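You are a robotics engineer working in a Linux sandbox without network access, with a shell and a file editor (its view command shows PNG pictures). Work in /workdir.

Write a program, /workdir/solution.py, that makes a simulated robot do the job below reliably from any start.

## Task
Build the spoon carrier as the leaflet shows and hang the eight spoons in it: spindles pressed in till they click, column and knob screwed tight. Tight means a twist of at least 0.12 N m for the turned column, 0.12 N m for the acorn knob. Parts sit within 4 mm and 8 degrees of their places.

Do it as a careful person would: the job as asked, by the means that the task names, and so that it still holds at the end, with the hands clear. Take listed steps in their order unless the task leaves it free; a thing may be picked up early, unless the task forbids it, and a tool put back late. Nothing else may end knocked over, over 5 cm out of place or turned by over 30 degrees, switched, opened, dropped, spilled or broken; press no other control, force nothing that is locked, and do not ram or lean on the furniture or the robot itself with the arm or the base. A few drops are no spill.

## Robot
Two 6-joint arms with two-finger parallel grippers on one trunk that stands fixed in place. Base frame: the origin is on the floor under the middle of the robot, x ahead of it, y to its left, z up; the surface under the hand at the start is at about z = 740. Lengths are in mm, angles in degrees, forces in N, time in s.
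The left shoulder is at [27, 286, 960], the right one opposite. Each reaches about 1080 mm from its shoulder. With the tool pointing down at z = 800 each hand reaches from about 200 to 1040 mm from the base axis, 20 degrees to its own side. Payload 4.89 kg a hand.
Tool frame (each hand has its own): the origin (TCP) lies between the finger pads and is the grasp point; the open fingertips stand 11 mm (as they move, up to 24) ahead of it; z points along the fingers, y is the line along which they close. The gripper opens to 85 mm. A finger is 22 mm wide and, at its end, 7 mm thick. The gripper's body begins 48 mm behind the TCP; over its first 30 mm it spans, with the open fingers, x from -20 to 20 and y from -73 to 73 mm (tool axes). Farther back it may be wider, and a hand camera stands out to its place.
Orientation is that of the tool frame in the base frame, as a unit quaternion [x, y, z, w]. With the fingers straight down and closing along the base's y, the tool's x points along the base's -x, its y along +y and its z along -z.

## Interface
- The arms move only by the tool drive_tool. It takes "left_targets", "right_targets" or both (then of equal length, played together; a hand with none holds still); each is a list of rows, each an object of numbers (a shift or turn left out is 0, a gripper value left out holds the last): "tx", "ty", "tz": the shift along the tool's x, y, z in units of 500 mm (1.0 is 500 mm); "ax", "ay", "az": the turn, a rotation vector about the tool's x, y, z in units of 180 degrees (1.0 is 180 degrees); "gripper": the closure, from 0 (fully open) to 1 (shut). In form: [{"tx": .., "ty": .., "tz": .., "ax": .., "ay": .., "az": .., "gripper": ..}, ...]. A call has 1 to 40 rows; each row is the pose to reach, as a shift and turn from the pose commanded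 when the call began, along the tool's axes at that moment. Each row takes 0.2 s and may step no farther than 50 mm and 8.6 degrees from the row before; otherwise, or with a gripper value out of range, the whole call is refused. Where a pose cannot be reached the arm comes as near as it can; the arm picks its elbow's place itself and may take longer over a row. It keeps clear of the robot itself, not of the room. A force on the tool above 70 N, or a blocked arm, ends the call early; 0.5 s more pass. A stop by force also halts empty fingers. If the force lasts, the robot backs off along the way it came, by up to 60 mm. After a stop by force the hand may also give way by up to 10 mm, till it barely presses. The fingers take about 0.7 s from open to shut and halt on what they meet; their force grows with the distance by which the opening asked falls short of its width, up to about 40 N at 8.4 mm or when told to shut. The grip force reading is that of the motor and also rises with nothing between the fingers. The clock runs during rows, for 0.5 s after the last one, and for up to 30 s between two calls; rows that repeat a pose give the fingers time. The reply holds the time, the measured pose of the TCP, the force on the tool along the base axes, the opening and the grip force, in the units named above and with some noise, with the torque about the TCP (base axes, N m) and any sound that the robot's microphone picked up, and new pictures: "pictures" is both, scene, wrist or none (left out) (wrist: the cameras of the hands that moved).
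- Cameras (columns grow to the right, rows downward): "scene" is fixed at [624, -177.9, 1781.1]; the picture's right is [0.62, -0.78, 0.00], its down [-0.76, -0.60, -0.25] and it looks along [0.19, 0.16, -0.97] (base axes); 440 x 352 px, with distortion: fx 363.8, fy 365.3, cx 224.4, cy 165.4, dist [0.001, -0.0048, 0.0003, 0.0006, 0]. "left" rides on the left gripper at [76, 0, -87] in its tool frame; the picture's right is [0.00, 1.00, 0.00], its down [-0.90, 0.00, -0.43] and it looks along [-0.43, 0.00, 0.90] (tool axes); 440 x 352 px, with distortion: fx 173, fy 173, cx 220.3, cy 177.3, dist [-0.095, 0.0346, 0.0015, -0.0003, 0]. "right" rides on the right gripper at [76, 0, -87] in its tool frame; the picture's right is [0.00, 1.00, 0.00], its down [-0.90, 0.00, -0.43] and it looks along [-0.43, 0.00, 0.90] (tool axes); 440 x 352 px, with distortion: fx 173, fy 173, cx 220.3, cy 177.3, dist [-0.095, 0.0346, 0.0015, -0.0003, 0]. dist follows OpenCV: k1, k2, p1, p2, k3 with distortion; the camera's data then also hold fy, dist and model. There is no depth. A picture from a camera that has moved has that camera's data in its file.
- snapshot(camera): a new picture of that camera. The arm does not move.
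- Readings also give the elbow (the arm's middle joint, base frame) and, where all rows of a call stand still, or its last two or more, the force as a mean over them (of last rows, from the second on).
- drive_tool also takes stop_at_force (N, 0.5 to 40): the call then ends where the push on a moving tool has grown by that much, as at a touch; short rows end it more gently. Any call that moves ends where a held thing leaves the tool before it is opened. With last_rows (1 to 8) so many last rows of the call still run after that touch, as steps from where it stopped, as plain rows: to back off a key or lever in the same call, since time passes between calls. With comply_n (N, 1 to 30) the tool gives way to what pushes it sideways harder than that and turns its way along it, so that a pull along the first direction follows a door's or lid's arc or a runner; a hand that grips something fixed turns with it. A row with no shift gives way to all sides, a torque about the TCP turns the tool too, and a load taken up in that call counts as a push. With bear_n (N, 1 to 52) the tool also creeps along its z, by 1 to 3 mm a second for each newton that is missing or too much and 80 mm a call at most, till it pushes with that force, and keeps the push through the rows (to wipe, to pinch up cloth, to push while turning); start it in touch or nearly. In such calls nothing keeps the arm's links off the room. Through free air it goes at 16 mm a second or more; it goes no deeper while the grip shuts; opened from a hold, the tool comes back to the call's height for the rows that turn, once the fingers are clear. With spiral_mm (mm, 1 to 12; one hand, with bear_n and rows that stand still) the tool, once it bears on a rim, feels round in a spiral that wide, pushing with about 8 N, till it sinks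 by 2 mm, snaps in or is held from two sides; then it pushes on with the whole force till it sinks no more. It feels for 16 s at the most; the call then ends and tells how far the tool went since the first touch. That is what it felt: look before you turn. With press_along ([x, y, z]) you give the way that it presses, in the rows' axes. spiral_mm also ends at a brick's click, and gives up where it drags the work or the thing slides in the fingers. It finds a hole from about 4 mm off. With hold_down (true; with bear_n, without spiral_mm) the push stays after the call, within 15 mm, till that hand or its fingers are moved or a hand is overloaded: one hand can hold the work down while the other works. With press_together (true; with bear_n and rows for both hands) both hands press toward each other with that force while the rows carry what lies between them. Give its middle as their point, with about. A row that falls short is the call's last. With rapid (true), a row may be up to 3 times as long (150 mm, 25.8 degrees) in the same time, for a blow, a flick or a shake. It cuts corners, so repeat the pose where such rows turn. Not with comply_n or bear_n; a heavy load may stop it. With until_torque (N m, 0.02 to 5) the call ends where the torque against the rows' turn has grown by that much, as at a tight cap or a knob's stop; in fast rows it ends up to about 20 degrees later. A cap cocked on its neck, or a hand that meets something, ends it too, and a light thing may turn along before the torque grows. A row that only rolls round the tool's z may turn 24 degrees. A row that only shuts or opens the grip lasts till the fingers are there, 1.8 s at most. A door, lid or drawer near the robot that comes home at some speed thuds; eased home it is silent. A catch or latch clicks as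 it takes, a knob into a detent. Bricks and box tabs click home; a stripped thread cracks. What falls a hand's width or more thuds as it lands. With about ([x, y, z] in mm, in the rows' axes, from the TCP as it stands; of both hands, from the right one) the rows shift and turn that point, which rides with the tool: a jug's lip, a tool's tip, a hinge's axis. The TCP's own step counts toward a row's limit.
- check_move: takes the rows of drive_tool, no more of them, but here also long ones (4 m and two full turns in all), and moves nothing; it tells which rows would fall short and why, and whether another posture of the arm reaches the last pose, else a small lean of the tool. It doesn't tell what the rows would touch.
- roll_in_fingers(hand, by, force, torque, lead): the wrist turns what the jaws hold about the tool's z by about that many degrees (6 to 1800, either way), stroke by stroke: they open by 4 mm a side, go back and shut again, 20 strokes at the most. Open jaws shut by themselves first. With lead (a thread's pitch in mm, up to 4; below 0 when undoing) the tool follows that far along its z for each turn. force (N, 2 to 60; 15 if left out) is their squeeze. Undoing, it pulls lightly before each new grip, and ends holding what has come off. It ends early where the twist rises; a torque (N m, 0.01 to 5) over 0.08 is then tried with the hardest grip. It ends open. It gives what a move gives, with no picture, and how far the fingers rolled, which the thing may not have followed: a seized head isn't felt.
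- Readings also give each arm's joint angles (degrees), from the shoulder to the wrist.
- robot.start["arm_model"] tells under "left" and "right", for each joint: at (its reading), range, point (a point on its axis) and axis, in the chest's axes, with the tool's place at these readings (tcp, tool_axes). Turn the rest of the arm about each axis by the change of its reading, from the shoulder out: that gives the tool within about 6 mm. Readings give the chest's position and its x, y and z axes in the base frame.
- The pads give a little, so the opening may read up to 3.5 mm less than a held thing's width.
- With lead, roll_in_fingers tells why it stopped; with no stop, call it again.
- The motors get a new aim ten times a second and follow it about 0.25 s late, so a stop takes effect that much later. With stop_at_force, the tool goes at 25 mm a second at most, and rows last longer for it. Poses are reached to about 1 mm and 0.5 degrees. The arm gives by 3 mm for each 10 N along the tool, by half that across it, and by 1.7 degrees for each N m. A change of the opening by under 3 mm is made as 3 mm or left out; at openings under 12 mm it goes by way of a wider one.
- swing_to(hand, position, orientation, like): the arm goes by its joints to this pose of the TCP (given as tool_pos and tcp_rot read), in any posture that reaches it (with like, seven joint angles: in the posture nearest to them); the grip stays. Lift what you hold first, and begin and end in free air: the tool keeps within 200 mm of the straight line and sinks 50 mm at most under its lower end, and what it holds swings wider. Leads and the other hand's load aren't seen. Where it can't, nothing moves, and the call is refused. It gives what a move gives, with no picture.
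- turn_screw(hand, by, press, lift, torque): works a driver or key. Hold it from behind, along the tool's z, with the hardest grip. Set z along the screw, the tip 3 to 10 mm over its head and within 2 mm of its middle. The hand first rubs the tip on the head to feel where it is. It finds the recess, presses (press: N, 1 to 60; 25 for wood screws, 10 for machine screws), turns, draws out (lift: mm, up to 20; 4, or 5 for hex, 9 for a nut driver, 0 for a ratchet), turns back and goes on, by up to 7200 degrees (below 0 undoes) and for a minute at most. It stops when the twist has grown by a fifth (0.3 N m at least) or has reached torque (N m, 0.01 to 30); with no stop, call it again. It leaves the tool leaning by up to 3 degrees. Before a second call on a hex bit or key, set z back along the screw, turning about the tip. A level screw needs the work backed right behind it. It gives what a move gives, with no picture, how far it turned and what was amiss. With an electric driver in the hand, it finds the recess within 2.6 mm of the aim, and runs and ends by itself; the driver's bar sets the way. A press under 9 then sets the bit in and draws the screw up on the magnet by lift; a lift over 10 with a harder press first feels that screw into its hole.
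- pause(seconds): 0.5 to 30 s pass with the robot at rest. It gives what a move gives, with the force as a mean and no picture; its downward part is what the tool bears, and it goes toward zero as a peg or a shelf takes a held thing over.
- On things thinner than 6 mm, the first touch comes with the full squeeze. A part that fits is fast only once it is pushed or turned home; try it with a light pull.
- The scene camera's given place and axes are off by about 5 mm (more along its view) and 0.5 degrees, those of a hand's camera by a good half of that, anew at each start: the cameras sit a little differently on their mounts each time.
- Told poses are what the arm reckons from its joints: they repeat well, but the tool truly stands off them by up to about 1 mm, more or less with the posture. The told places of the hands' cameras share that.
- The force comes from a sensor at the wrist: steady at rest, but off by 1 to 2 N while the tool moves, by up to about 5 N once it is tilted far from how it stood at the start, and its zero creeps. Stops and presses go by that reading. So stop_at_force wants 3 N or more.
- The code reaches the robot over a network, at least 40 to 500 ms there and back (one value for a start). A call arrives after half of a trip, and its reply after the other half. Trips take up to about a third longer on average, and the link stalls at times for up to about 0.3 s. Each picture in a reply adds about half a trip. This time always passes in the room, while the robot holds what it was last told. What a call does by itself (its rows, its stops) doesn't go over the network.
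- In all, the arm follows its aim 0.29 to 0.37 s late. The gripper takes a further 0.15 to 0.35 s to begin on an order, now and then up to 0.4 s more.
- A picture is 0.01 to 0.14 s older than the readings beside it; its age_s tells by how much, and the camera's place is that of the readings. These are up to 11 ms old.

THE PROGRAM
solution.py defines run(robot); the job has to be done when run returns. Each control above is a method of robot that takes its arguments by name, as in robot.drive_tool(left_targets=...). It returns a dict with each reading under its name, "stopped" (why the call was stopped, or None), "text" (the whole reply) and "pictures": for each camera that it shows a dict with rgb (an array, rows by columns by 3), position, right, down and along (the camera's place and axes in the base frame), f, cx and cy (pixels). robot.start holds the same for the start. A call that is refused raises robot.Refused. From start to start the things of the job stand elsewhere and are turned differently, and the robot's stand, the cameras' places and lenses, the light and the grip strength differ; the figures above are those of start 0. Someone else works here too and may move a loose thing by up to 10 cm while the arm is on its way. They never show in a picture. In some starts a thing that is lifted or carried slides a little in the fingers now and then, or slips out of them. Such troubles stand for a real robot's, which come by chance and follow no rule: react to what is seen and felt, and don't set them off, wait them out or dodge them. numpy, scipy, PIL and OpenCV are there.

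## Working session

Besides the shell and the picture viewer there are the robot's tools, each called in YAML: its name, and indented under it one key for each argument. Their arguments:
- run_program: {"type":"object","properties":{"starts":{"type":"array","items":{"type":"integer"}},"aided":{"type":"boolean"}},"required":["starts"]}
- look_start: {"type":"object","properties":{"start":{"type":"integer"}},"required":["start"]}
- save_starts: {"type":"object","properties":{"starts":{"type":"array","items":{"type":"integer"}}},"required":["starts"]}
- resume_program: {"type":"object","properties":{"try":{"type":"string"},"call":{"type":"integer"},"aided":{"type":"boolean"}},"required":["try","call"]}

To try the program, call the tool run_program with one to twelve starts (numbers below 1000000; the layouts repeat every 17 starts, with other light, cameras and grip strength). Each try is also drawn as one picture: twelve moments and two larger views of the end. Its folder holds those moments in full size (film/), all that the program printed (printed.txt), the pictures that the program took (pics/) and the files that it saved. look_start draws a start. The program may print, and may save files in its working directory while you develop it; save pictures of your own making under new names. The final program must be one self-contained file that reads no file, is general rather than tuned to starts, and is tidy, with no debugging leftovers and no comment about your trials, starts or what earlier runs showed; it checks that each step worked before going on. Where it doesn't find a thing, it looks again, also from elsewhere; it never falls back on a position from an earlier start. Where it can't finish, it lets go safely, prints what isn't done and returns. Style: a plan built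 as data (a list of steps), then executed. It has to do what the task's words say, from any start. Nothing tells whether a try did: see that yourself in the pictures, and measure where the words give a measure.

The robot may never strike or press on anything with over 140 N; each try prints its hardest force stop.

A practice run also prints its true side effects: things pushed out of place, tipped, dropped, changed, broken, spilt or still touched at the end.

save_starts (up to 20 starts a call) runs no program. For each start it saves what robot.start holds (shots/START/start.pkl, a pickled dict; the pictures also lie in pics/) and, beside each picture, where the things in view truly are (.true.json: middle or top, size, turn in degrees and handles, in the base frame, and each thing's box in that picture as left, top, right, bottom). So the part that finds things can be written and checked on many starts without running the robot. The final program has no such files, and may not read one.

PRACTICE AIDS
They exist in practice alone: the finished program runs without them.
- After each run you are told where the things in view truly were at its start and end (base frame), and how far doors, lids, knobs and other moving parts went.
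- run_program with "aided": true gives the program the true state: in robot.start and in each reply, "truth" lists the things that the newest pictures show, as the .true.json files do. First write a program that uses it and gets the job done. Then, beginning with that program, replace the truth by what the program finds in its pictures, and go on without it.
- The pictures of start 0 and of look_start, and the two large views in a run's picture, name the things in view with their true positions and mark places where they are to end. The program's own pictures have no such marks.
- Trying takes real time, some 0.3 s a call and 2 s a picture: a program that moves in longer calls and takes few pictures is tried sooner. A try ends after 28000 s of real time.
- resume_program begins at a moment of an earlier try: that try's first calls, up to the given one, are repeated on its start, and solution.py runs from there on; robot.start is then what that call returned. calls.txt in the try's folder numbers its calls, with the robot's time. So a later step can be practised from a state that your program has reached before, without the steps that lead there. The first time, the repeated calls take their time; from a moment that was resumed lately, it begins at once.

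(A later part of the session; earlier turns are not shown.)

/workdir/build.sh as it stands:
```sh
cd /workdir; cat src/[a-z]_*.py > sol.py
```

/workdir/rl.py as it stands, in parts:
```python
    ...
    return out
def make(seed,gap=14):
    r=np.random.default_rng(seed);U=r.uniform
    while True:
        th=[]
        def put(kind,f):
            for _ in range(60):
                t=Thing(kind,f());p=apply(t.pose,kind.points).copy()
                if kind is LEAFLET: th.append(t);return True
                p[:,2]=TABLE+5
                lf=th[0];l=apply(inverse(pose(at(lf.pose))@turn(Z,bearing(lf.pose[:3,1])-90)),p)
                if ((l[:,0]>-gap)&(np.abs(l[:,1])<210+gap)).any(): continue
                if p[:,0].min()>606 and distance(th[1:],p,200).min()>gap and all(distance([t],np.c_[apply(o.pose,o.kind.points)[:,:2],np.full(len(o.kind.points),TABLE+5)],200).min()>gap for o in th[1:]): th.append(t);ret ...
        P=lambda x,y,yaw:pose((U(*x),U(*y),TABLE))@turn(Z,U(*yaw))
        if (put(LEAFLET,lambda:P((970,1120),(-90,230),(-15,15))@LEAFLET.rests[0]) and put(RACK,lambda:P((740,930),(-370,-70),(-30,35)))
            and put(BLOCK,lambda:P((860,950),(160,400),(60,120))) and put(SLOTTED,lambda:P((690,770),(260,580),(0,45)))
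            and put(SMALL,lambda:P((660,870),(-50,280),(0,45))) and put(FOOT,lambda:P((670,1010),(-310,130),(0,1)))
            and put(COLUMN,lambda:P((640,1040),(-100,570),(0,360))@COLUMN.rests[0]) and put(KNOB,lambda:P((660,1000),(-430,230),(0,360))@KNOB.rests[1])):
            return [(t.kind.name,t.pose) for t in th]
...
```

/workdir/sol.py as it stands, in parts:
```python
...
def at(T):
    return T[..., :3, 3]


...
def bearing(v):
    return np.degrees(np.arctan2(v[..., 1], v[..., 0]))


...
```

```bash
cd /workdir; export OMP_NUM_THREADS=1; sed -i 's/def make(seed,gap=14)/def make(seed,gap=24)/' rl.py; (timeout 560 python rl.py 0 30 > tmp/rl0.txt 2>&1 &); timeout 560 python rl.py 30 60 > tmp/rl1.txt 2>&1; sleep 3; cut -c1-150 tmp/rl0.txt tmp/rl1.txt
```

```text
0 OK [684. 136.] 1092s 66pics cpu65 foo>:l0/0/0 kno>:r5/0/0 col>:l55/2/2 col:l5/0/0 slo:l0/0/0 spi:l0/0/0 spi:l0/0/0 spi:l0/0/0 spi:l0/0/0 spi:l0/0/0 
1 OK [692. -80.] 1079s 65pics cpu61 foo>:l4/0/0 kno>:l13/1/1 kno>:l8/0/0 col:l6/1/1 slo:l0/0/0 spi:l1/0/0 spi:l0/0/0 spi:l0/0/0 spi:l0/0/0 spi:l1/0/0 
2 OK [684.  56.] 1107s 67pics cpu73 foo>:r4/0/0 kno>:r27/2/2 kno>:l8/0/0 col:l23/2/2 slo:l0/0/0 spi:l0/0/0 spi:l0/0/0 spi:l0/0/0 spi:l0/0/0 spi:l0/0/0
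3 OK [692.  16.] 1040s 63pics cpu46 foo>:l0/0/0 kno>:l8/0/0 col:l23/2/2 slo:l0/0/0 spi:l0/0/0 spi:l0/0/0 spi:l0/0/0 spi:l0/0/0 spi:l0/0/0 spi:l0/0/0 s
4 OK [692.  88.] 1097s 66pics cpu65 col>:l4/0/0 foo>:l3/1/1 kno>:r6/0/0 col:l4/0/0 slo:l0/0/0 spi:l1/0/0 spi:l0/0/0 spi:l0/0/0 spi:l1/0/0 spi:l1/0/0 s
5 OK [692. -16.] 1088s 66pics cpu65 foo>:r4/0/0 kno>:r11/4/1 kno>:r5/1/0 col:l4/0/0 slo:l0/0/0 spi:l0/0/0 spi:l0/0/0 spi:l0/0/0 spi:l0/0/0 spi:l0/0/0 
6 OK [684. 152.] 1202s 76pics cpu99 slo>:l0/0/0 sma>:r0/0/0 kno>:l7/0/0 foo>:l0/0/0 kno>:l24/3/2 col>:l28/3/3 col:r4/0/0 slo:l0/0/0 spi:l1/0/0 spi:l0/
7 OK [692.  -8.] 1049s 62pics cpu39 foo>:l0/0/0 kno>:l5/1/0 col:l7/1/1 slo:l0/0/0 spi:l0/0/0 spi:l0/0/0 spi:l0/0/0 spi:l0/0/0 spi:l0/0/0 spi:l0/0/0 sp
30 OK [684.  88.] 1093s 67pics cpu47 sma>:l0/0/0 foo>:l4/0/0 kno>:r22/2/2 col:l4/0/0 slo:l0/0/0 spi:l0/0/0 spi:l0/0/0 spi:l0/0/0 spi:l0/0/0 spi:l0/0/0
31 OK [692.  24.] 1083s 66pics cpu46 sma>:r0/0/0 foo>:r0/0/0 kno>:r8/0/0 col:l4/1/0 slo:l0/0/0 spi:l0/0/0 spi:l0/0/0 spi:l0/0/0 spi:l0/0/0 spi:l0/0/0 
32 OK [684.  80.] 1114s 67pics cpu47 sma>:l0/0/0 foo>:r4/0/0 kno>:r6/0/1 col:l23/2/2 slo:l0/0/0 spi:l0/0/0 spi:l0/0/0 spi:l0/0/0 spi:l0/0/0 spi:l0/0/0
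33 OK [684.  56.] 1122s 66pics cpu75 col>:l4/0/0 foo>:r4/1/0 kno>:l5/1/0 col:l4/0/0 slo:l0/0/0 spi:l0/0/0 spi:l0/0/0 spi:l0/0/0 spi:l0/0/0 spi:l0/0/0 
34 OK [692.  16.] 1054s 63pics cpu40 foo>:r1/2/0 kno>:r8/0/0 col:l5/0/0 slo:l0/0/0 spi:l0/0/0 spi:l0/0/0 spi:l0/0/0 spi:l0/0/0 spi:l0/0/0 spi:l0/0/0 s
35 OK [692. -16.] 1079s 65pics cpu50 sma>:l0/0/0 foo>:r4/0/0 kno>:r5/0/0 col:l4/0/0 slo:l0/0/0 spi:l0/0/0 spi:l0/0/0 spi:l0/0/0 spi:l0/0/0 spi:l0/0/0 
36 OK [684.  72.] 1128s 68pics cpu68 col>:r8/1/1 foo>:r4/0/0 kno>:r6/0/1 col:r6/0/1 slo:r0/1/0 spi:l0/0/0 spi:l0/0/0 spi:l0/0/0 spi:l0/0/0 spi:l0/0/0 
37 OK [692. -16.] 1070s 66pics cpu48 sma>:l0/0/0 foo>:l0/0/0 kno>:l5/0/0 col:l19/7/2 slo:l0/0/0 spi:l1/1/0 spi:l1/0/1 spi:l1/0/1 spi:l1/0/0 spi:l1/0/0
```

```bash
cd /workdir; export OMP_NUM_THREADS=1; sh build.sh; python sigcheck.py | grep -v " top$"; python x1.py 028_start68 | tail -12; cp sol.py solution.py; cp sol.py tmp/sol_042.py; (nohup python rl.py 100 170 > tmp/rl0.txt 2>&1 &)
```

```text
028_start68 slott 1 small 0 foot 0 colum 2 knob 1 spind 1 spoon 1 [155. 124.  95.] [-0.2 -0.5  3.1  0.7  1.   0.3] [172. 135. 103.] [ 0.3  3.2  0.4  0.1 -1.9 -2.1]
knob 0.33 True; spindle block 0.56 True; spoon 0.05 True; spindle 0.45 True; slotted wheel 0.6 True; 
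```

run_program:
  starts: [131,132,133,134,135,136,137,138,139,140,141,142]

```text
start 131: the program ran to its end; ended at 1321 s after 454 calls; force stops 0; side effects: none; picture: runs/042_start131/film.png
truly, at the start (base frame, mm): round foot middle [886.0, 68.0, 766.0], turned -116.0 degrees; slotted wheel middle [701.0, 472.0, 751.0], turned 34.0 degrees; small wheel middle [697.0, 217.0, 751.0], turned 71.0 degrees; boxwood spoon middle [828.0, -126.0, 829.0], turned -107.0 degrees; boxwood spoon middle [812.0, -180.0, 829.0], turned -107.0 degrees; boxwood spoon middle [796.0, -233.0, 829.0], turned -107.0 degrees; boxwood spoon middle [780.0, -287.0, 829.0], turned -107.0 degrees; boxwood spoon middle [882.0, -142.0, 829.0], turned -107.0 degrees; boxwood spoon middle [865.0, -196.0, 829.0], turned -107.0 degrees; boxwood spoon middle [849.0, -249.0, 829.0], turned -107.0 degrees; boxwood spoon middle [833.0, -303.0, 829.0], turned -107.0 degrees; turned column middle [1059.0, 303.0, 755.0], turned 140.0 degrees; acorn knob middle [980.0, -101.0, 753.0], turned -42.0 degrees; turned spindle middle [884.0, 365.0, 781.0], turned -89.0 degrees; turned spindle middle [885.0, 327.0, 781.0], turned -89.0 degrees; turned spindle middle [885.0, 289.0, 781.0], turned -89.0 degrees
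truly, at the end (base frame, mm): round foot middle [688.0, 30.0, 766.0], turned -126.0 degrees; slotted wheel middle [688.0, 30.0, 865.0], turned -86.0 degrees; small wheel middle [688.0, 30.0, 927.0], turned 49.0 degrees; boxwood spoon middle [635.0, 76.0, 844.0], turned -132.0 degrees; boxwood spoon middle [617.0, 25.0, 844.0], turned -85.0 degrees; boxwood spoon middle [641.0, -23.0, 844.0], turned -42.0 degrees; boxwood spoon middle [691.0, -39.0, 844.0], turned 4.0 degrees; boxwood spoon middle [683.0, 99.0, 844.0], turned -177.0 degrees; boxwood spoon middle [740.0, -16.0, 844.0], turned 49.0 degrees; boxwood spoon middle [757.0, 34.0, 844.0], turned 94.0 degrees; boxwood spoon middle [734.0, 82.0, 844.0], turned 138.0 degrees; turned column middle [688.0, 30.0, 865.0], turned -63.0 degrees; acorn knob middle [688.0, 30.0, 958.0], turned 115.0 degrees; turned spindle middle [706.0, -7.0, 890.0], turned 122.0 degrees; turned spindle middle [725.0, 48.0, 890.0], turned -26.0 degrees; turned spindle middle [727.0, 17.0, 890.0], turned -74.0 degrees
The carrier is built and the eight spoons hang in it.

start 132: the program ran to its end; ended at 1418 s after 484 calls; force stops 0; side effects: none; picture: runs/042_start132/film.png
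truly, at the start (base frame, mm): round foot middle [776.0, 86.0, 766.0], turned 96.0 degrees; slotted wheel middle [703.0, 564.0, 751.0], turned 155.0 degrees; small wheel middle [751.0, 260.0, 751.0], turned 154.0 degrees; boxwood spoon middle [800.0, -111.0, 829.0], turned -72.0 degrees; boxwood spoon middle [818.0, -164.0, 829.0], turned -72.0 degrees; boxwood spoon middle [835.0, -217.0, 829.0], turned -72.0 degrees; boxwood spoon middle [853.0, -271.0, 829.0], turned -72.0 degrees; boxwood spoon middle [853.0, -93.0, 829.0], turned -72.0 degrees; boxwood spoon middle [871.0, -147.0, 829.0], turned -72.0 degrees; boxwood spoon middle [888.0, -200.0, 829.0], turned -72.0 degrees; boxwood spoon middle [906.0, -253.0, 829.0], turned -72.0 degrees; turned column middle [909.0, 482.0, 761.0], turned 30.0 degrees; acorn knob middle [925.0, 23.0, 753.0], turned -54.0 degrees; turned spindle middle [884.0, 358.0, 781.0], turned -96.0 degrees; turned spindle middle [880.0, 320.0, 781.0], turned -96.0 degrees; turned spindle middle [876.0, 282.0, 781.0], turned -96.0 degrees
truly, at the end (base frame, mm): round foot middle [755.0, 7.0, 766.0], turned 97.0 degrees; slotted wheel middle [755.0, 7.0, 865.0], turned 176.0 degrees; small wheel middle [756.0, 8.0, 927.0], turned 131.0 degrees; boxwood spoon middle [807.0, 53.0, 844.0], turned 130.0 degrees; boxwood spoon middle [759.0, 76.0, 844.0], turned 175.0 degrees; boxwood spoon middle [751.0, -62.0, 843.0], turned -6.0 degrees; boxwood spoon middle [685.0, 12.0, 843.0], turned -96.0 degrees; boxwood spoon middle [801.0, -47.0, 843.0], turned 41.0 degrees; boxwood spoon middle [710.0, 59.0, 843.0], turned -141.0 degrees; boxwood spoon middle [703.0, -39.0, 843.0], turned -51.0 degrees; boxwood spoon middle [906.0, -253.0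, 829.0], turned -72.0 degrees; turned column middle [755.0, 7.0, 865.0], turned 126.0 degrees; acorn knob middle [755.0, 7.0, 958.0], turned 30.0 degrees; turned spindle middle [769.0, -32.0, 890.0], turned 115.0 degrees; turned spindle middle [737.0, -30.0, 890.0], turned -78.0 degrees; turned spindle middle [792.0, -11.0, 890.0], turned -170.0 degrees
While trying to hang spoon 8: no way was found to take a spoon to its place.
While trying to hang spoon 8: no way was found to take a spoon to its place.
While trying to hang spoon 8: no way was found to take a spoon to its place.
While trying to hang spoon 8: no way was found to take a spoon to its place.
While trying to hang spoon 8: no way was found to take a spoon to its place.
While trying to hang spoon 8: no way was found to take a spoon to its place.
While trying to hang spoon 8: no way was found to take a spoon to its place.
While trying to hang spoon 8: no way was found to take a spoon to its place.
While trying to hang spoon 8: no way was found to take a spoon to its place.
While trying to hang spoon 8: no way was found to take a spoon to its place.
Not done: hang spoon 8.

start 133: the program ran to its end; ended at 1444 s after 467 calls; force stops 0; side effects: none; picture: runs/042_start133/film.png
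truly, at the start (base frame, mm): round foot middle [998.0, -7.0, 766.0], turned -94.0 degrees; slotted wheel middle [721.0, 444.0, 751.0], turned -132.0 degrees; small wheel middle [737.0, 215.0, 751.0], turned -1.0 degrees; boxwood spoon middle [687.0, -101.0, 829.0], turned -57.0 degrees; boxwood spoon middle [717.0, -149.0, 829.0], turned -57.0 degrees; boxwood spoon middle [747.0, -196.0, 829.0], turned -57.0 degrees; boxwood spoon middle [777.0, -243.0, 829.0], turned -57.0 degrees; boxwood spoon middle [734.0, -71.0, 829.0], turned -57.0 degrees; boxwood spoon middle [764.0, -118.0, 829.0], turned -57.0 degrees; boxwood spoon middle [794.0, -166.0, 829.0], turned -57.0 degrees; boxwood spoon middle [824.0, -213.0, 829.0], turned -57.0 degrees; turned column middle [859.0, 143.0, 755.0], turned -155.0 degrees; acorn knob middle [730.0, 101.0, 753.0], turned -153.0 degrees; turned spindle middle [879.0, 341.0, 781.0], turned -89.0 degrees; turned spindle middle [879.0, 303.0, 781.0], turned -89.0 degrees; turned spindle middle [880.0, 265.0, 781.0], turned -89.0 degrees
truly, at the end (base frame, mm): round foot middle [684.0, 96.0, 766.0], turned 147.0 degrees; slotted wheel middle [684.0, 96.0, 865.0], turned -122.0 degrees; small wheel middle [683.0, 96.0, 927.0], turned 58.0 degrees; boxwood spoon middle [668.0, 166.0, 844.0], turned -167.0 degrees; boxwood spoon middle [722.0, 156.0, 844.0], turned 148.0 degrees; boxwood spoon middle [647.0, 36.0, 844.0], turned -32.0 degrees; boxwood spoon middle [615.0, 80.0, 844.0], turned -77.0 degrees; boxwood spoon middle [624.0, 135.0, 844.0], turned -122.0 degrees; boxwood spoon middle [753.0, 112.0, 844.0], turned 103.0 degrees; boxwood spoon middle [744.0, 60.0, 844.0], turned 59.0 degrees; boxwood spoon middle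 [699.0, 28.0, 844.0], turned 13.0 degrees; turned column middle [684.0, 96.0, 865.0], turned -145.0 degrees; acorn knob middle [684.0, 96.0, 958.0], turned -57.0 degrees; turned spindle middle [724.0, 90.0, 890.0], turned -154.0 degrees; turned spindle middle [717.0, 120.0, 890.0], turned 0.0 degrees; turned spindle middle [691.0, 137.0, 890.0], turned 164.0 degrees
While trying to set the small wheel onto the spindles: the small wheel slipped out of the fingers.
The carrier is built and the eight spoons hang in it.

start 134: the program ran to its end; ended at 1433 s after 473 calls; force stops 0; side effects: none; picture: runs/042_start134/film.png
truly, at the start (base frame, mm): round foot middle [904.0, 106.0, 766.0], turned 3.0 degrees; slotted wheel middle [708.0, 500.0, 751.0], turned -173.0 degrees; small wheel middle [700.0, 116.0, 751.0], turned -159.0 degrees; boxwood spoon middle [880.0, -47.0, 829.0], turned -107.0 degrees; boxwood spoon middle [864.0, -101.0, 829.0], turned -107.0 degrees; boxwood spoon middle [848.0, -154.0, 829.0], turned -107.0 degrees; boxwood spoon middle [831.0, -208.0, 829.0], turned -107.0 degrees; boxwood spoon middle [934.0, -63.0, 829.0], turned -107.0 degrees; boxwood spoon middle [917.0, -117.0, 829.0], turned -107.0 degrees; boxwood spoon middle [901.0, -171.0, 829.0], turned -107.0 degrees; boxwood spoon middle [885.0, -224.0, 829.0], turned -107.0 degrees; turned column middle [706.0, 381.0, 756.0], turned -158.0 degrees; acorn knob middle [797.0, -336.0, 753.0], turned -58.0 degrees; turned spindle middle [868.0, 398.0, 781.0], turned -103.0 degrees; turned spindle middle [859.0, 361.0, 781.0], turned -103.0 degrees; turned spindle middle [851.0, 324.0, 781.0], turned -103.0 degrees
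truly, at the end (base frame, mm): round foot middle [698.0, -15.0, 766.0], turned -13.0 degrees; slotted wheel middle [698.0, -16.0, 865.0], turned -143.0 degrees; small wheel middle [699.0, -15.0, 927.0], turned -98.0 degrees; boxwood spoon middle [642.0, -59.0, 844.0], turned -53.0 degrees; boxwood spoon middle [629.0, -5.0, 844.0], turned -100.0 degrees; boxwood spoon middle [657.0, 42.0, 844.0], turned -144.0 degrees; boxwood spoon middle [689.0, -86.0, 843.0], turned -8.0 degrees; boxwood spoon middle [739.0, -72.0, 843.0], turned 35.0 degrees; boxwood spoon middle [769.0, -26.0, 843.0], turned 82.0 degrees; boxwood spoon middle [709.0, 54.0, 844.0], turned 172.0 degrees; boxwood spoon middle [756.0, 26.0, 844.0], turned 127.0 degrees; turned column middle [698.0, -15.0, 865.0], turned 169.0 degrees; acorn knob middle [698.0, -15.0, 958.0], turned -173.0 degrees; turned spindle middle [709.0, -55.0, 890.0], turned 110.0 degrees; turned spindle middle [659.0, -26.0, 890.0], turned -159.0 degrees; turned spindle middle [663.0, 5.0, 890.0], turned -55.0 degrees
The carrier is built and the eight spoons hang in it.

start 135: the program ran to its end; ended at 1430 s after 469 calls; force stops 0; side effects: none; picture: runs/042_start135/film.png
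truly, at the start (base frame, mm): round foot middle [715.0, -196.0, 766.0], turned -84.0 degrees; slotted wheel middle [706.0, 359.0, 751.0], turned -103.0 degrees; small wheel middle [680.0, 125.0, 751.0], turned 21.0 degrees; boxwood spoon middle [828.0, -233.0, 829.0], turned -90.0 degrees; boxwood spoon middle [828.0, -289.0, 829.0], turned -90.0 degrees; boxwood spoon middle [828.0, -345.0, 829.0], turned -90.0 degrees; boxwood spoon middle [828.0, -401.0, 829.0], turned -90.0 degrees; boxwood spoon middle [884.0, -233.0, 829.0], turned -90.0 degrees; boxwood spoon middle [884.0, -289.0, 829.0], turned -90.0 degrees; boxwood spoon middle [884.0, -345.0, 829.0], turned -90.0 degrees; boxwood spoon middle [884.0, -401.0, 829.0], turned -90.0 degrees; turned column middle [855.0, 353.0, 771.0], turned 129.0 degrees; acorn knob middle [871.0, -120.0, 753.0], turned -69.0 degrees; turned spindle middle [888.0, 301.0, 781.0], turned -81.0 degrees; turned spindle middle [894.0, 264.0, 781.0], turned -81.0 degrees; turned spindle middle [900.0, 226.0, 781.0], turned -81.0 degrees
truly, at the end (base frame, mm): round foot middle [691.0, -16.0, 766.0], turned -82.0 degrees; slotted wheel middle [691.0, -16.0, 865.0], turned -37.0 degrees; small wheel middle [691.0, -16.0, 927.0], turned 8.0 degrees; boxwood spoon middle [702.0, -87.0, 844.0], turned 8.0 degrees; boxwood spoon middle [635.0, 26.0, 844.0], turned -127.0 degrees; boxwood spoon middle [649.0, -74.0, 844.0], turned -37.0 degrees; boxwood spoon middle [621.0, -27.0, 844.0], turned -82.0 degrees; boxwood spoon middle [734.0, 40.0, 844.0], turned 144.0 degrees; boxwood spoon middle [761.0, -7.0, 844.0], turned 98.0 degrees; boxwood spoon middle [681.0, 54.0, 844.0], turned -171.0 degrees; boxwood spoon middle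 [747.0, -60.0, 844.0], turned 53.0 degrees; turned column middle [691.0, -16.0, 865.0], turned 161.0 degrees; acorn knob middle [691.0, -16.0, 958.0], turned 82.0 degrees; turned spindle middle [701.0, 23.0, 890.0], turned -141.0 degrees; turned spindle middle [681.0, -56.0, 890.0], turned -6.0 degrees; turned spindle middle [712.0, -52.0, 890.0], turned -143.0 degrees
The carrier is built and the eight spoons hang in it.

start 136: the program ran to its end; ended at 1365 s after 511 calls; force stops 0; side effects: none; picture: runs/042_start136/film.png
truly, at the start (base frame, mm): round foot middle [889.0, -42.0, 766.0], turned -79.0 degrees; slotted wheel middle [749.0, 339.0, 751.0], turned -71.0 degrees; small wheel middle [715.0, 21.0, 751.0], turned -55.0 degrees; boxwood spoon middle [831.0, -181.0, 829.0], turned -101.0 degrees; boxwood spoon middle [820.0, -236.0, 829.0], turned -101.0 degrees; boxwood spoon middle [809.0, -291.0, 829.0], turned -101.0 degrees; boxwood spoon middle [798.0, -346.0, 829.0], turned -101.0 degrees; boxwood spoon middle [885.0, -192.0, 829.0], turned -101.0 degrees; boxwood spoon middle [875.0, -247.0, 829.0], turned -101.0 degrees; boxwood spoon middle [864.0, -302.0, 829.0], turned -101.0 degrees; boxwood spoon middle [853.0, -357.0, 829.0], turned -101.0 degrees; turned column middle [987.0, 207.0, 755.0], turned 155.0 degrees; acorn knob middle [976.0, -257.0, 753.0], turned -86.0 degrees; turned spindle middle [913.0, 300.0, 781.0], turned -98.0 degrees; turned spindle middle [907.0, 262.0, 781.0], turned -98.0 degrees; turned spindle middle [902.0, 224.0, 781.0], turned -98.0 degrees
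truly, at the end (base frame, mm): round foot middle [691.0, -17.0, 766.0], turned -80.0 degrees; slotted wheel middle [691.0, -17.0, 865.0], turned -52.0 degrees; small wheel middle [691.0, -16.0, 927.0], turned -52.0 degrees; boxwood spoon middle [684.0, -86.0, 843.0], turned -8.0 degrees; boxwood spoon middle [636.0, -60.0, 844.0], turned -53.0 degrees; boxwood spoon middle [622.0, -8.0, 843.0], turned -96.0 degrees; boxwood spoon middle [762.0, -26.0, 843.0], turned 81.0 degrees; boxwood spoon middle [648.0, 40.0, 843.0], turned -141.0 degrees; boxwood spoon middle [735.0, -73.0, 843.0], turned 36.0 degrees; boxwood spoon middle [701.0, 54.0, 843.0], turned 173.0 degrees; boxwood spoon middle [747.0, 26.0, 843.0], turned 127.0 degrees; turned column middle [691.0, -17.0, 865.0], turned 17.0 degrees; acorn knob middle [691.0, -17.0, 958.0], turned 178.0 degrees; turned spindle middle [731.0, -6.0, 890.0], turned -50.0 degrees; turned spindle middle [703.0, -56.0, 890.0], turned 112.0 degrees; turned spindle middle [672.0, -53.0, 890.0], turned -112.0 degrees
The carrier is built and the eight spoons hang in it.

start 137: the program ran to its end; ended at 1510 s after 498 calls; force stops 0; side effects: none; picture: runs/042_start137/film.png
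truly, at the start (base frame, mm): round foot middle [844.0, -57.0, 766.0], turned 92.0 degrees; slotted wheel middle [726.0, 386.0, 751.0], turned 88.0 degrees; small wheel middle [694.0, 228.0, 751.0], turned -87.0 degrees; boxwood spoon middle [771.0, -227.0, 829.0], turned -89.0 degrees; boxwood spoon middle [773.0, -283.0, 829.0], turned -89.0 degrees; boxwood spoon middle [774.0, -339.0, 829.0], turned -89.0 degrees; boxwood spoon middle [776.0, -395.0, 829.0], turned -89.0 degrees; boxwood spoon middle [827.0, -226.0, 829.0], turned -89.0 degrees; boxwood spoon middle [829.0, -282.0, 829.0], turned -89.0 degrees; boxwood spoon middle [830.0, -338.0, 829.0], turned -89.0 degrees; boxwood spoon middle [832.0, -394.0, 829.0], turned -89.0 degrees; turned column middle [925.0, 119.0, 755.0], turned -171.0 degrees; acorn knob middle [976.0, -137.0, 753.0], turned 142.0 degrees; turned spindle middle [914.0, 298.0, 781.0], turned -117.0 degrees; turned spindle middle [897.0, 264.0, 781.0], turned -117.0 degrees; turned spindle middle [879.0, 230.0, 781.0], turned -117.0 degrees
truly, at the end (base frame, mm): round foot middle [686.0, -14.0, 766.0], turned 86.0 degrees; slotted wheel middle [686.0, -14.0, 865.0], turned 82.0 degrees; small wheel middle [686.0, -14.0, 927.0], turned -98.0 degrees; boxwood spoon middle [728.0, -70.0, 844.0], turned 35.0 degrees; boxwood spoon middle [675.0, -82.0, 844.0], turned -8.0 degrees; boxwood spoon middle [615.0, -3.0, 844.0], turned -98.0 degrees; boxwood spoon middle [628.0, -56.0, 844.0], turned -53.0 degrees; boxwood spoon middle [756.0, -24.0, 844.0], turned 80.0 degrees; boxwood spoon middle [742.0, 29.0, 844.0], turned 126.0 degrees; boxwood spoon middle [644.0, 43.0, 844.0], turned -143.0 degrees; boxwood spoon middle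 [696.0, 56.0, 844.0], turned 172.0 degrees; turned column middle [686.0, -14.0, 865.0], turned 44.0 degrees; acorn knob middle [686.0, -14.0, 958.0], turned 144.0 degrees; turned spindle middle [696.0, -54.0, 890.0], turned 113.0 degrees; turned spindle middle [665.0, -49.0, 890.0], turned -114.0 degrees; turned spindle middle [707.0, 21.0, 890.0], turned 143.0 degrees
While trying to slide the slotted wheel onto the column: the fingers didn't close properly on the slotted wheel.
The carrier is built and the eight spoons hang in it.

start 138: the program ran to its end; ended at 1284 s after 436 calls; force stops 0; side effects: none; picture: runs/042_start138/film.png
truly, at the start (base frame, mm): round foot middle [712.0, -194.0, 766.0], turned -174.0 degrees; slotted wheel middle [718.0, 458.0, 751.0], turned -168.0 degrees; small wheel middle [860.0, 64.0, 751.0], turned -31.0 degrees; boxwood spoon middle [843.0, -113.0, 829.0], turned -71.0 degrees; boxwood spoon middle [861.0, -166.0, 829.0], turned -71.0 degrees; boxwood spoon middle [879.0, -219.0, 829.0], turned -71.0 degrees; boxwood spoon middle [897.0, -272.0, 829.0], turned -71.0 degrees; boxwood spoon middle [896.0, -95.0, 829.0], turned -71.0 degrees; boxwood spoon middle [914.0, -148.0, 829.0], turned -71.0 degrees; boxwood spoon middle [932.0, -201.0, 829.0], turned -71.0 degrees; boxwood spoon middle [950.0, -254.0, 829.0], turned -71.0 degrees; turned column middle [643.0, 275.0, 755.0], turned 71.0 degrees; acorn knob middle [737.0, 163.0, 753.0], turned 75.0 degrees; turned spindle middle [862.0, 377.0, 781.0], turned -93.0 degrees; turned spindle middle [860.0, 339.0, 781.0], turned -93.0 degrees; turned spindle middle [858.0, 301.0, 781.0], turned -93.0 degrees
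truly, at the end (base frame, mm): round foot middle [691.0, 35.0, 766.0], turned -163.0 degrees; slotted wheel middle [691.0, 35.0, 865.0], turned 100.0 degrees; small wheel middle [692.0, 35.0, 927.0], turned -35.0 degrees; boxwood spoon middle [635.0, 75.0, 844.0], turned -126.0 degrees; boxwood spoon middle [702.0, -34.0, 844.0], turned 9.0 degrees; boxwood spoon middle [649.0, -23.0, 844.0], turned -34.0 degrees; boxwood spoon middle [622.0, 23.0, 844.0], turned -80.0 degrees; boxwood spoon middle [759.0, 46.0, 844.0], turned 100.0 degrees; boxwood spoon middle [678.0, 103.0, 844.0], turned -172.0 degrees; boxwood spoon middle [730.0, 92.0, 844.0], turned 144.0 degrees; boxwood spoon middle [748.0, -5.0, 844.0], turned 56.0 degrees; turned column middle [691.0, 35.0, 865.0], turned 155.0 degrees; acorn knob middle [691.0, 35.0, 958.0], turned 173.0 degrees; turned spindle middle [713.0, 0.0, 890.0], turned 128.0 degrees; turned spindle middle [682.0, -5.0, 890.0], turned -94.0 degrees
The carrier is built and the eight spoons hang in it.

start 139: the program ran to its end; ended at 1429 s after 483 calls; force stops 0; side effects: none; picture: runs/042_start139/film.png
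truly, at the start (base frame, mm): round foot middle [899.0, -79.0, 766.0], turned -172.0 degrees; slotted wheel middle [720.0, 287.0, 751.0], turned 171.0 degrees; small wheel middle [704.0, 13.0, 751.0], turned -11.0 degrees; boxwood spoon middle [907.0, -222.0, 829.0], turned -101.0 degrees; boxwood spoon middle [896.0, -277.0, 829.0], turned -101.0 degrees; boxwood spoon middle [885.0, -332.0, 829.0], turned -101.0 degrees; boxwood spoon middle [874.0, -387.0, 829.0], turned -101.0 degrees; boxwood spoon middle [962.0, -233.0, 829.0], turned -101.0 degrees; boxwood spoon middle [951.0, -288.0, 829.0], turned -101.0 degrees; boxwood spoon middle [940.0, -343.0, 829.0], turned -101.0 degrees; boxwood spoon middle [928.0, -398.0, 829.0], turned -101.0 degrees; turned column middle [1019.0, 22.0, 755.0], turned -76.0 degrees; acorn knob middle [706.0, -172.0, 753.0], turned -148.0 degrees; turned spindle middle [859.0, 233.0, 781.0], turned -92.0 degrees; turned spindle middle [858.0, 195.0, 781.0], turned -92.0 degrees; turned spindle middle [856.0, 157.0, 781.0], turned -92.0 degrees
truly, at the end (base frame, mm): round foot middle [689.0, -18.0, 766.0], turned -174.0 degrees; slotted wheel middle [689.0, -17.0, 865.0], turned -137.0 degrees; small wheel middle [689.0, -17.0, 927.0], turned -2.0 degrees; boxwood spoon middle [637.0, -64.0, 844.0], turned -47.0 degrees; boxwood spoon middle [619.0, -16.0, 844.0], turned -93.0 degrees; boxwood spoon middle [685.0, -86.0, 844.0], turned -1.0 degrees; boxwood spoon middle [641.0, 34.0, 844.0], turned -138.0 degrees; boxwood spoon middle [736.0, -68.0, 844.0], turned 43.0 degrees; boxwood spoon middle [758.0, -20.0, 844.0], turned 88.0 degrees; boxwood spoon middle [691.0, 52.0, 844.0], turned 177.0 degrees; boxwood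 spoon middle [739.0, 30.0, 844.0], turned 133.0 degrees; turned column middle [689.0, -18.0, 865.0], turned 99.0 degrees; acorn knob middle [689.0, -18.0, 958.0], turned 96.0 degrees; turned spindle middle [726.0, -35.0, 890.0], turned -77.0 degrees; turned spindle middle [727.0, -3.0, 890.0], turned -33.0 degrees; turned spindle middle [703.0, -56.0, 890.0], turned -153.0 degrees
The carrier is built and the eight spoons hang in it.

start 140: the program ran to its end; ended at 1415 s after 443 calls; force stops 0; side effects: none; picture: runs/042_start140/film.png
truly, at the start (base frame, mm): round foot middle [697.0, -8.0, 766.0], turned -163.0 degrees; slotted wheel middle [724.0, 386.0, 751.0], turned -108.0 degrees; small wheel middle [674.0, 215.0, 751.0], turned -1.0 degrees; boxwood spoon middle [881.0, 4.0, 829.0], turned -102.0 degrees; boxwood spoon middle [869.0, -51.0, 829.0], turned -102.0 degrees; boxwood spoon middle [857.0, -106.0, 829.0], turned -102.0 degrees; boxwood spoon middle [845.0, -160.0, 829.0], turned -102.0 degrees; boxwood spoon middle [936.0, -8.0, 829.0], turned -102.0 degrees; boxwood spoon middle [924.0, -63.0, 829.0], turned -102.0 degrees; boxwood spoon middle [912.0, -118.0, 829.0], turned -102.0 degrees; boxwood spoon middle [899.0, -172.0, 829.0], turned -102.0 degrees; turned column middle [775.0, 176.0, 755.0], turned 37.0 degrees; acorn knob middle [748.0, -257.0, 753.0], turned 16.0 degrees; turned spindle middle [919.0, 351.0, 781.0], turned -97.0 degrees; turned spindle middle [914.0, 313.0, 781.0], turned -97.0 degrees; turned spindle middle [909.0, 276.0, 781.0], turned -97.0 degrees
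truly, at the end (base frame, mm): round foot middle [698.0, -8.0, 766.0], turned -161.0 degrees; slotted wheel middle [698.0, -8.0, 865.0], turned -89.0 degrees; small wheel middle [698.0, -8.0, 927.0], turned -44.0 degrees; boxwood spoon middle [697.0, 61.0, 843.0], turned -179.0 degrees; boxwood spoon middle [628.0, -10.0, 843.0], turned -89.0 degrees; boxwood spoon middle [648.0, -59.0, 843.0], turned -44.0 degrees; boxwood spoon middle [747.0, 41.0, 843.0], turned 136.0 degrees; boxwood spoon middle [648.0, 40.0, 843.0], turned -133.0 degrees; boxwood spoon middle [699.0, -79.0, 843.0], turned 1.0 degrees; boxwood spoon middle [748.0, -57.0, 843.0], turned 48.0 degrees; boxwood spoon middle [767.0, -8.0, 843.0], turned 91.0 degrees; turned column middle [698.0, -8.0, 865.0], turned 156.0 degrees; acorn knob middle [698.0, -8.0, 958.0], turned -104.0 degrees; turned spindle middle [736.0, 8.0, 890.0], turned -44.0 degrees; turned spindle middle [715.0, -46.0, 890.0], turned 120.0 degrees; turned spindle middle [683.0, -47.0, 890.0], turned -100.0 degrees
The carrier is built and the eight spoons hang in it.

start 141: the program ran to its end; ended at 1332 s after 490 calls; force stops 0; side effects: none; picture: runs/042_start141/film.png
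truly, at the start (base frame, mm): round foot middle [927.0, -17.0, 766.0], turned -26.0 degrees; slotted wheel middle [745.0, 382.0, 751.0], turned -99.0 degrees; small wheel middle [763.0, 3.0, 751.0], turned -169.0 degrees; boxwood spoon middle [742.0, -187.0, 829.0], turned -63.0 degrees; boxwood spoon middle [767.0, -237.0, 829.0], turned -63.0 degrees; boxwood spoon middle [792.0, -287.0, 829.0], turned -63.0 degrees; boxwood spoon middle [817.0, -337.0, 829.0], turned -63.0 degrees; boxwood spoon middle [792.0, -162.0, 829.0], turned -63.0 degrees; boxwood spoon middle [817.0, -212.0, 829.0], turned -63.0 degrees; boxwood spoon middle [842.0, -262.0, 829.0], turned -63.0 degrees; boxwood spoon middle [867.0, -312.0, 829.0], turned -63.0 degrees; turned column middle [912.0, 408.0, 755.0], turned 81.0 degrees; acorn knob middle [724.0, 228.0, 753.0], turned 84.0 degrees; turned spindle middle [873.0, 275.0, 781.0], turned -99.0 degrees; turned spindle middle [867.0, 238.0, 781.0], turned -99.0 degrees; turned spindle middle [861.0, 200.0, 781.0], turned -99.0 degrees
truly, at the end (base frame, mm): round foot middle [691.0, 16.0, 766.0], turned -15.0 degrees; slotted wheel middle [692.0, 16.0, 865.0], turned 174.0 degrees; small wheel middle [692.0, 16.0, 927.0], turned -141.0 degrees; boxwood spoon middle [699.0, 85.0, 844.0], turned 175.0 degrees; boxwood spoon middle [736.0, -39.0, 844.0], turned 39.0 degrees; boxwood spoon middle [648.0, 69.0, 844.0], turned -141.0 degrees; boxwood spoon middle [684.0, -54.0, 844.0], turned -6.0 degrees; boxwood spoon middle [747.0, 60.0, 844.0], turned 130.0 degrees; boxwood spoon middle [761.0, 8.0, 843.0], turned 84.0 degrees; boxwood spoon middle [622.0, 23.0, 844.0], turned -98.0 degrees; boxwood spoon middle [636.0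, -28.0, 844.0], turned -51.0 degrees; turned column middle [691.0, 16.0, 865.0], turned 126.0 degrees; acorn knob middle [691.0, 16.0, 958.0], turned 171.0 degrees; turned spindle middle [703.0, -23.0, 890.0], turned 114.0 degrees; turned spindle middle [652.0, 5.0, 890.0], turned -151.0 degrees; turned spindle middle [656.0, 36.0, 890.0], turned -34.0 degrees
While trying to set the foot where both hands reach it: the small wheel slipped out of the fingers.
The carrier is built and the eight spoons hang in it.

start 142: the program ran to its end; ended at 1597 s after 533 calls; force stops 0; side effects: none; picture: runs/042_start142/film.png
truly, at the start (base frame, mm): round foot middle [910.0, -124.0, 766.0], turned 107.0 degrees; slotted wheel middle [734.0, 329.0, 751.0], turned 16.0 degrees; small wheel middle [734.0, -14.0, 751.0], turned -142.0 degrees; boxwood spoon middle [895.0, -269.0, 829.0], turned -104.0 degrees; boxwood spoon middle [882.0, -323.0, 829.0], turned -104.0 degrees; boxwood spoon middle [869.0, -378.0, 829.0], turned -104.0 degrees; boxwood spoon middle [856.0, -432.0, 829.0], turned -104.0 degrees; boxwood spoon middle [950.0, -282.0, 829.0], turned -104.0 degrees; boxwood spoon middle [936.0, -336.0, 829.0], turned -104.0 degrees; boxwood spoon middle [923.0, -391.0, 829.0], turned -104.0 degrees; boxwood spoon middle [910.0, -445.0, 829.0], turned -104.0 degrees; turned column middle [1006.0, 6.0, 755.0], turned 50.0 degrees; acorn knob middle [678.0, -404.0, 753.0], turned 133.0 degrees; turned spindle middle [877.0, 190.0, 781.0], turned -89.0 degrees; turned spindle middle [877.0, 152.0, 781.0], turned -89.0 degrees; turned spindle middle [878.0, 114.0, 781.0], turned -89.0 degrees
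truly, at the end (base frame, mm): round foot middle [690.0, -10.0, 766.0], turned 103.0 degrees; slotted wheel middle [690.0, -11.0, 865.0], turned 51.0 degrees; small wheel middle [690.0, -10.0, 927.0], turned -174.0 degrees; boxwood spoon middle [620.0, -19.0, 844.0], turned -84.0 degrees; boxwood spoon middle [646.0, -66.0, 844.0], turned -39.0 degrees; boxwood spoon middle [699.0, -81.0, 843.0], turned 6.0 degrees; boxwood spoon middle [735.0, 44.0, 843.0], turned 141.0 degrees; boxwood spoon middle [745.0, -55.0, 843.0], turned 51.0 degrees; boxwood spoon middle [635.0, 35.0, 844.0], turned -129.0 degrees; boxwood spoon middle [683.0, 60.0, 844.0], turned -174.0 degrees; boxwood spoon middle [760.0, -2.0, 843.0], turned 96.0 degrees; turned column middle [690.0, -10.0, 865.0], turned 42.0 degrees; acorn knob middle [690.0, -10.0, 958.0], turned -67.0 degrees; turned spindle middle [726.0, 9.0, 890.0], turned -26.0 degrees; turned spindle middle [710.0, -46.0, 890.0], turned -144.0 degrees; turned spindle middle [679.0, -50.0, 890.0], turned -9.0 degrees
While trying to stand the knob ready: the knob isn't where it was.
The carrier is built and the eight spoons hang in it.
```

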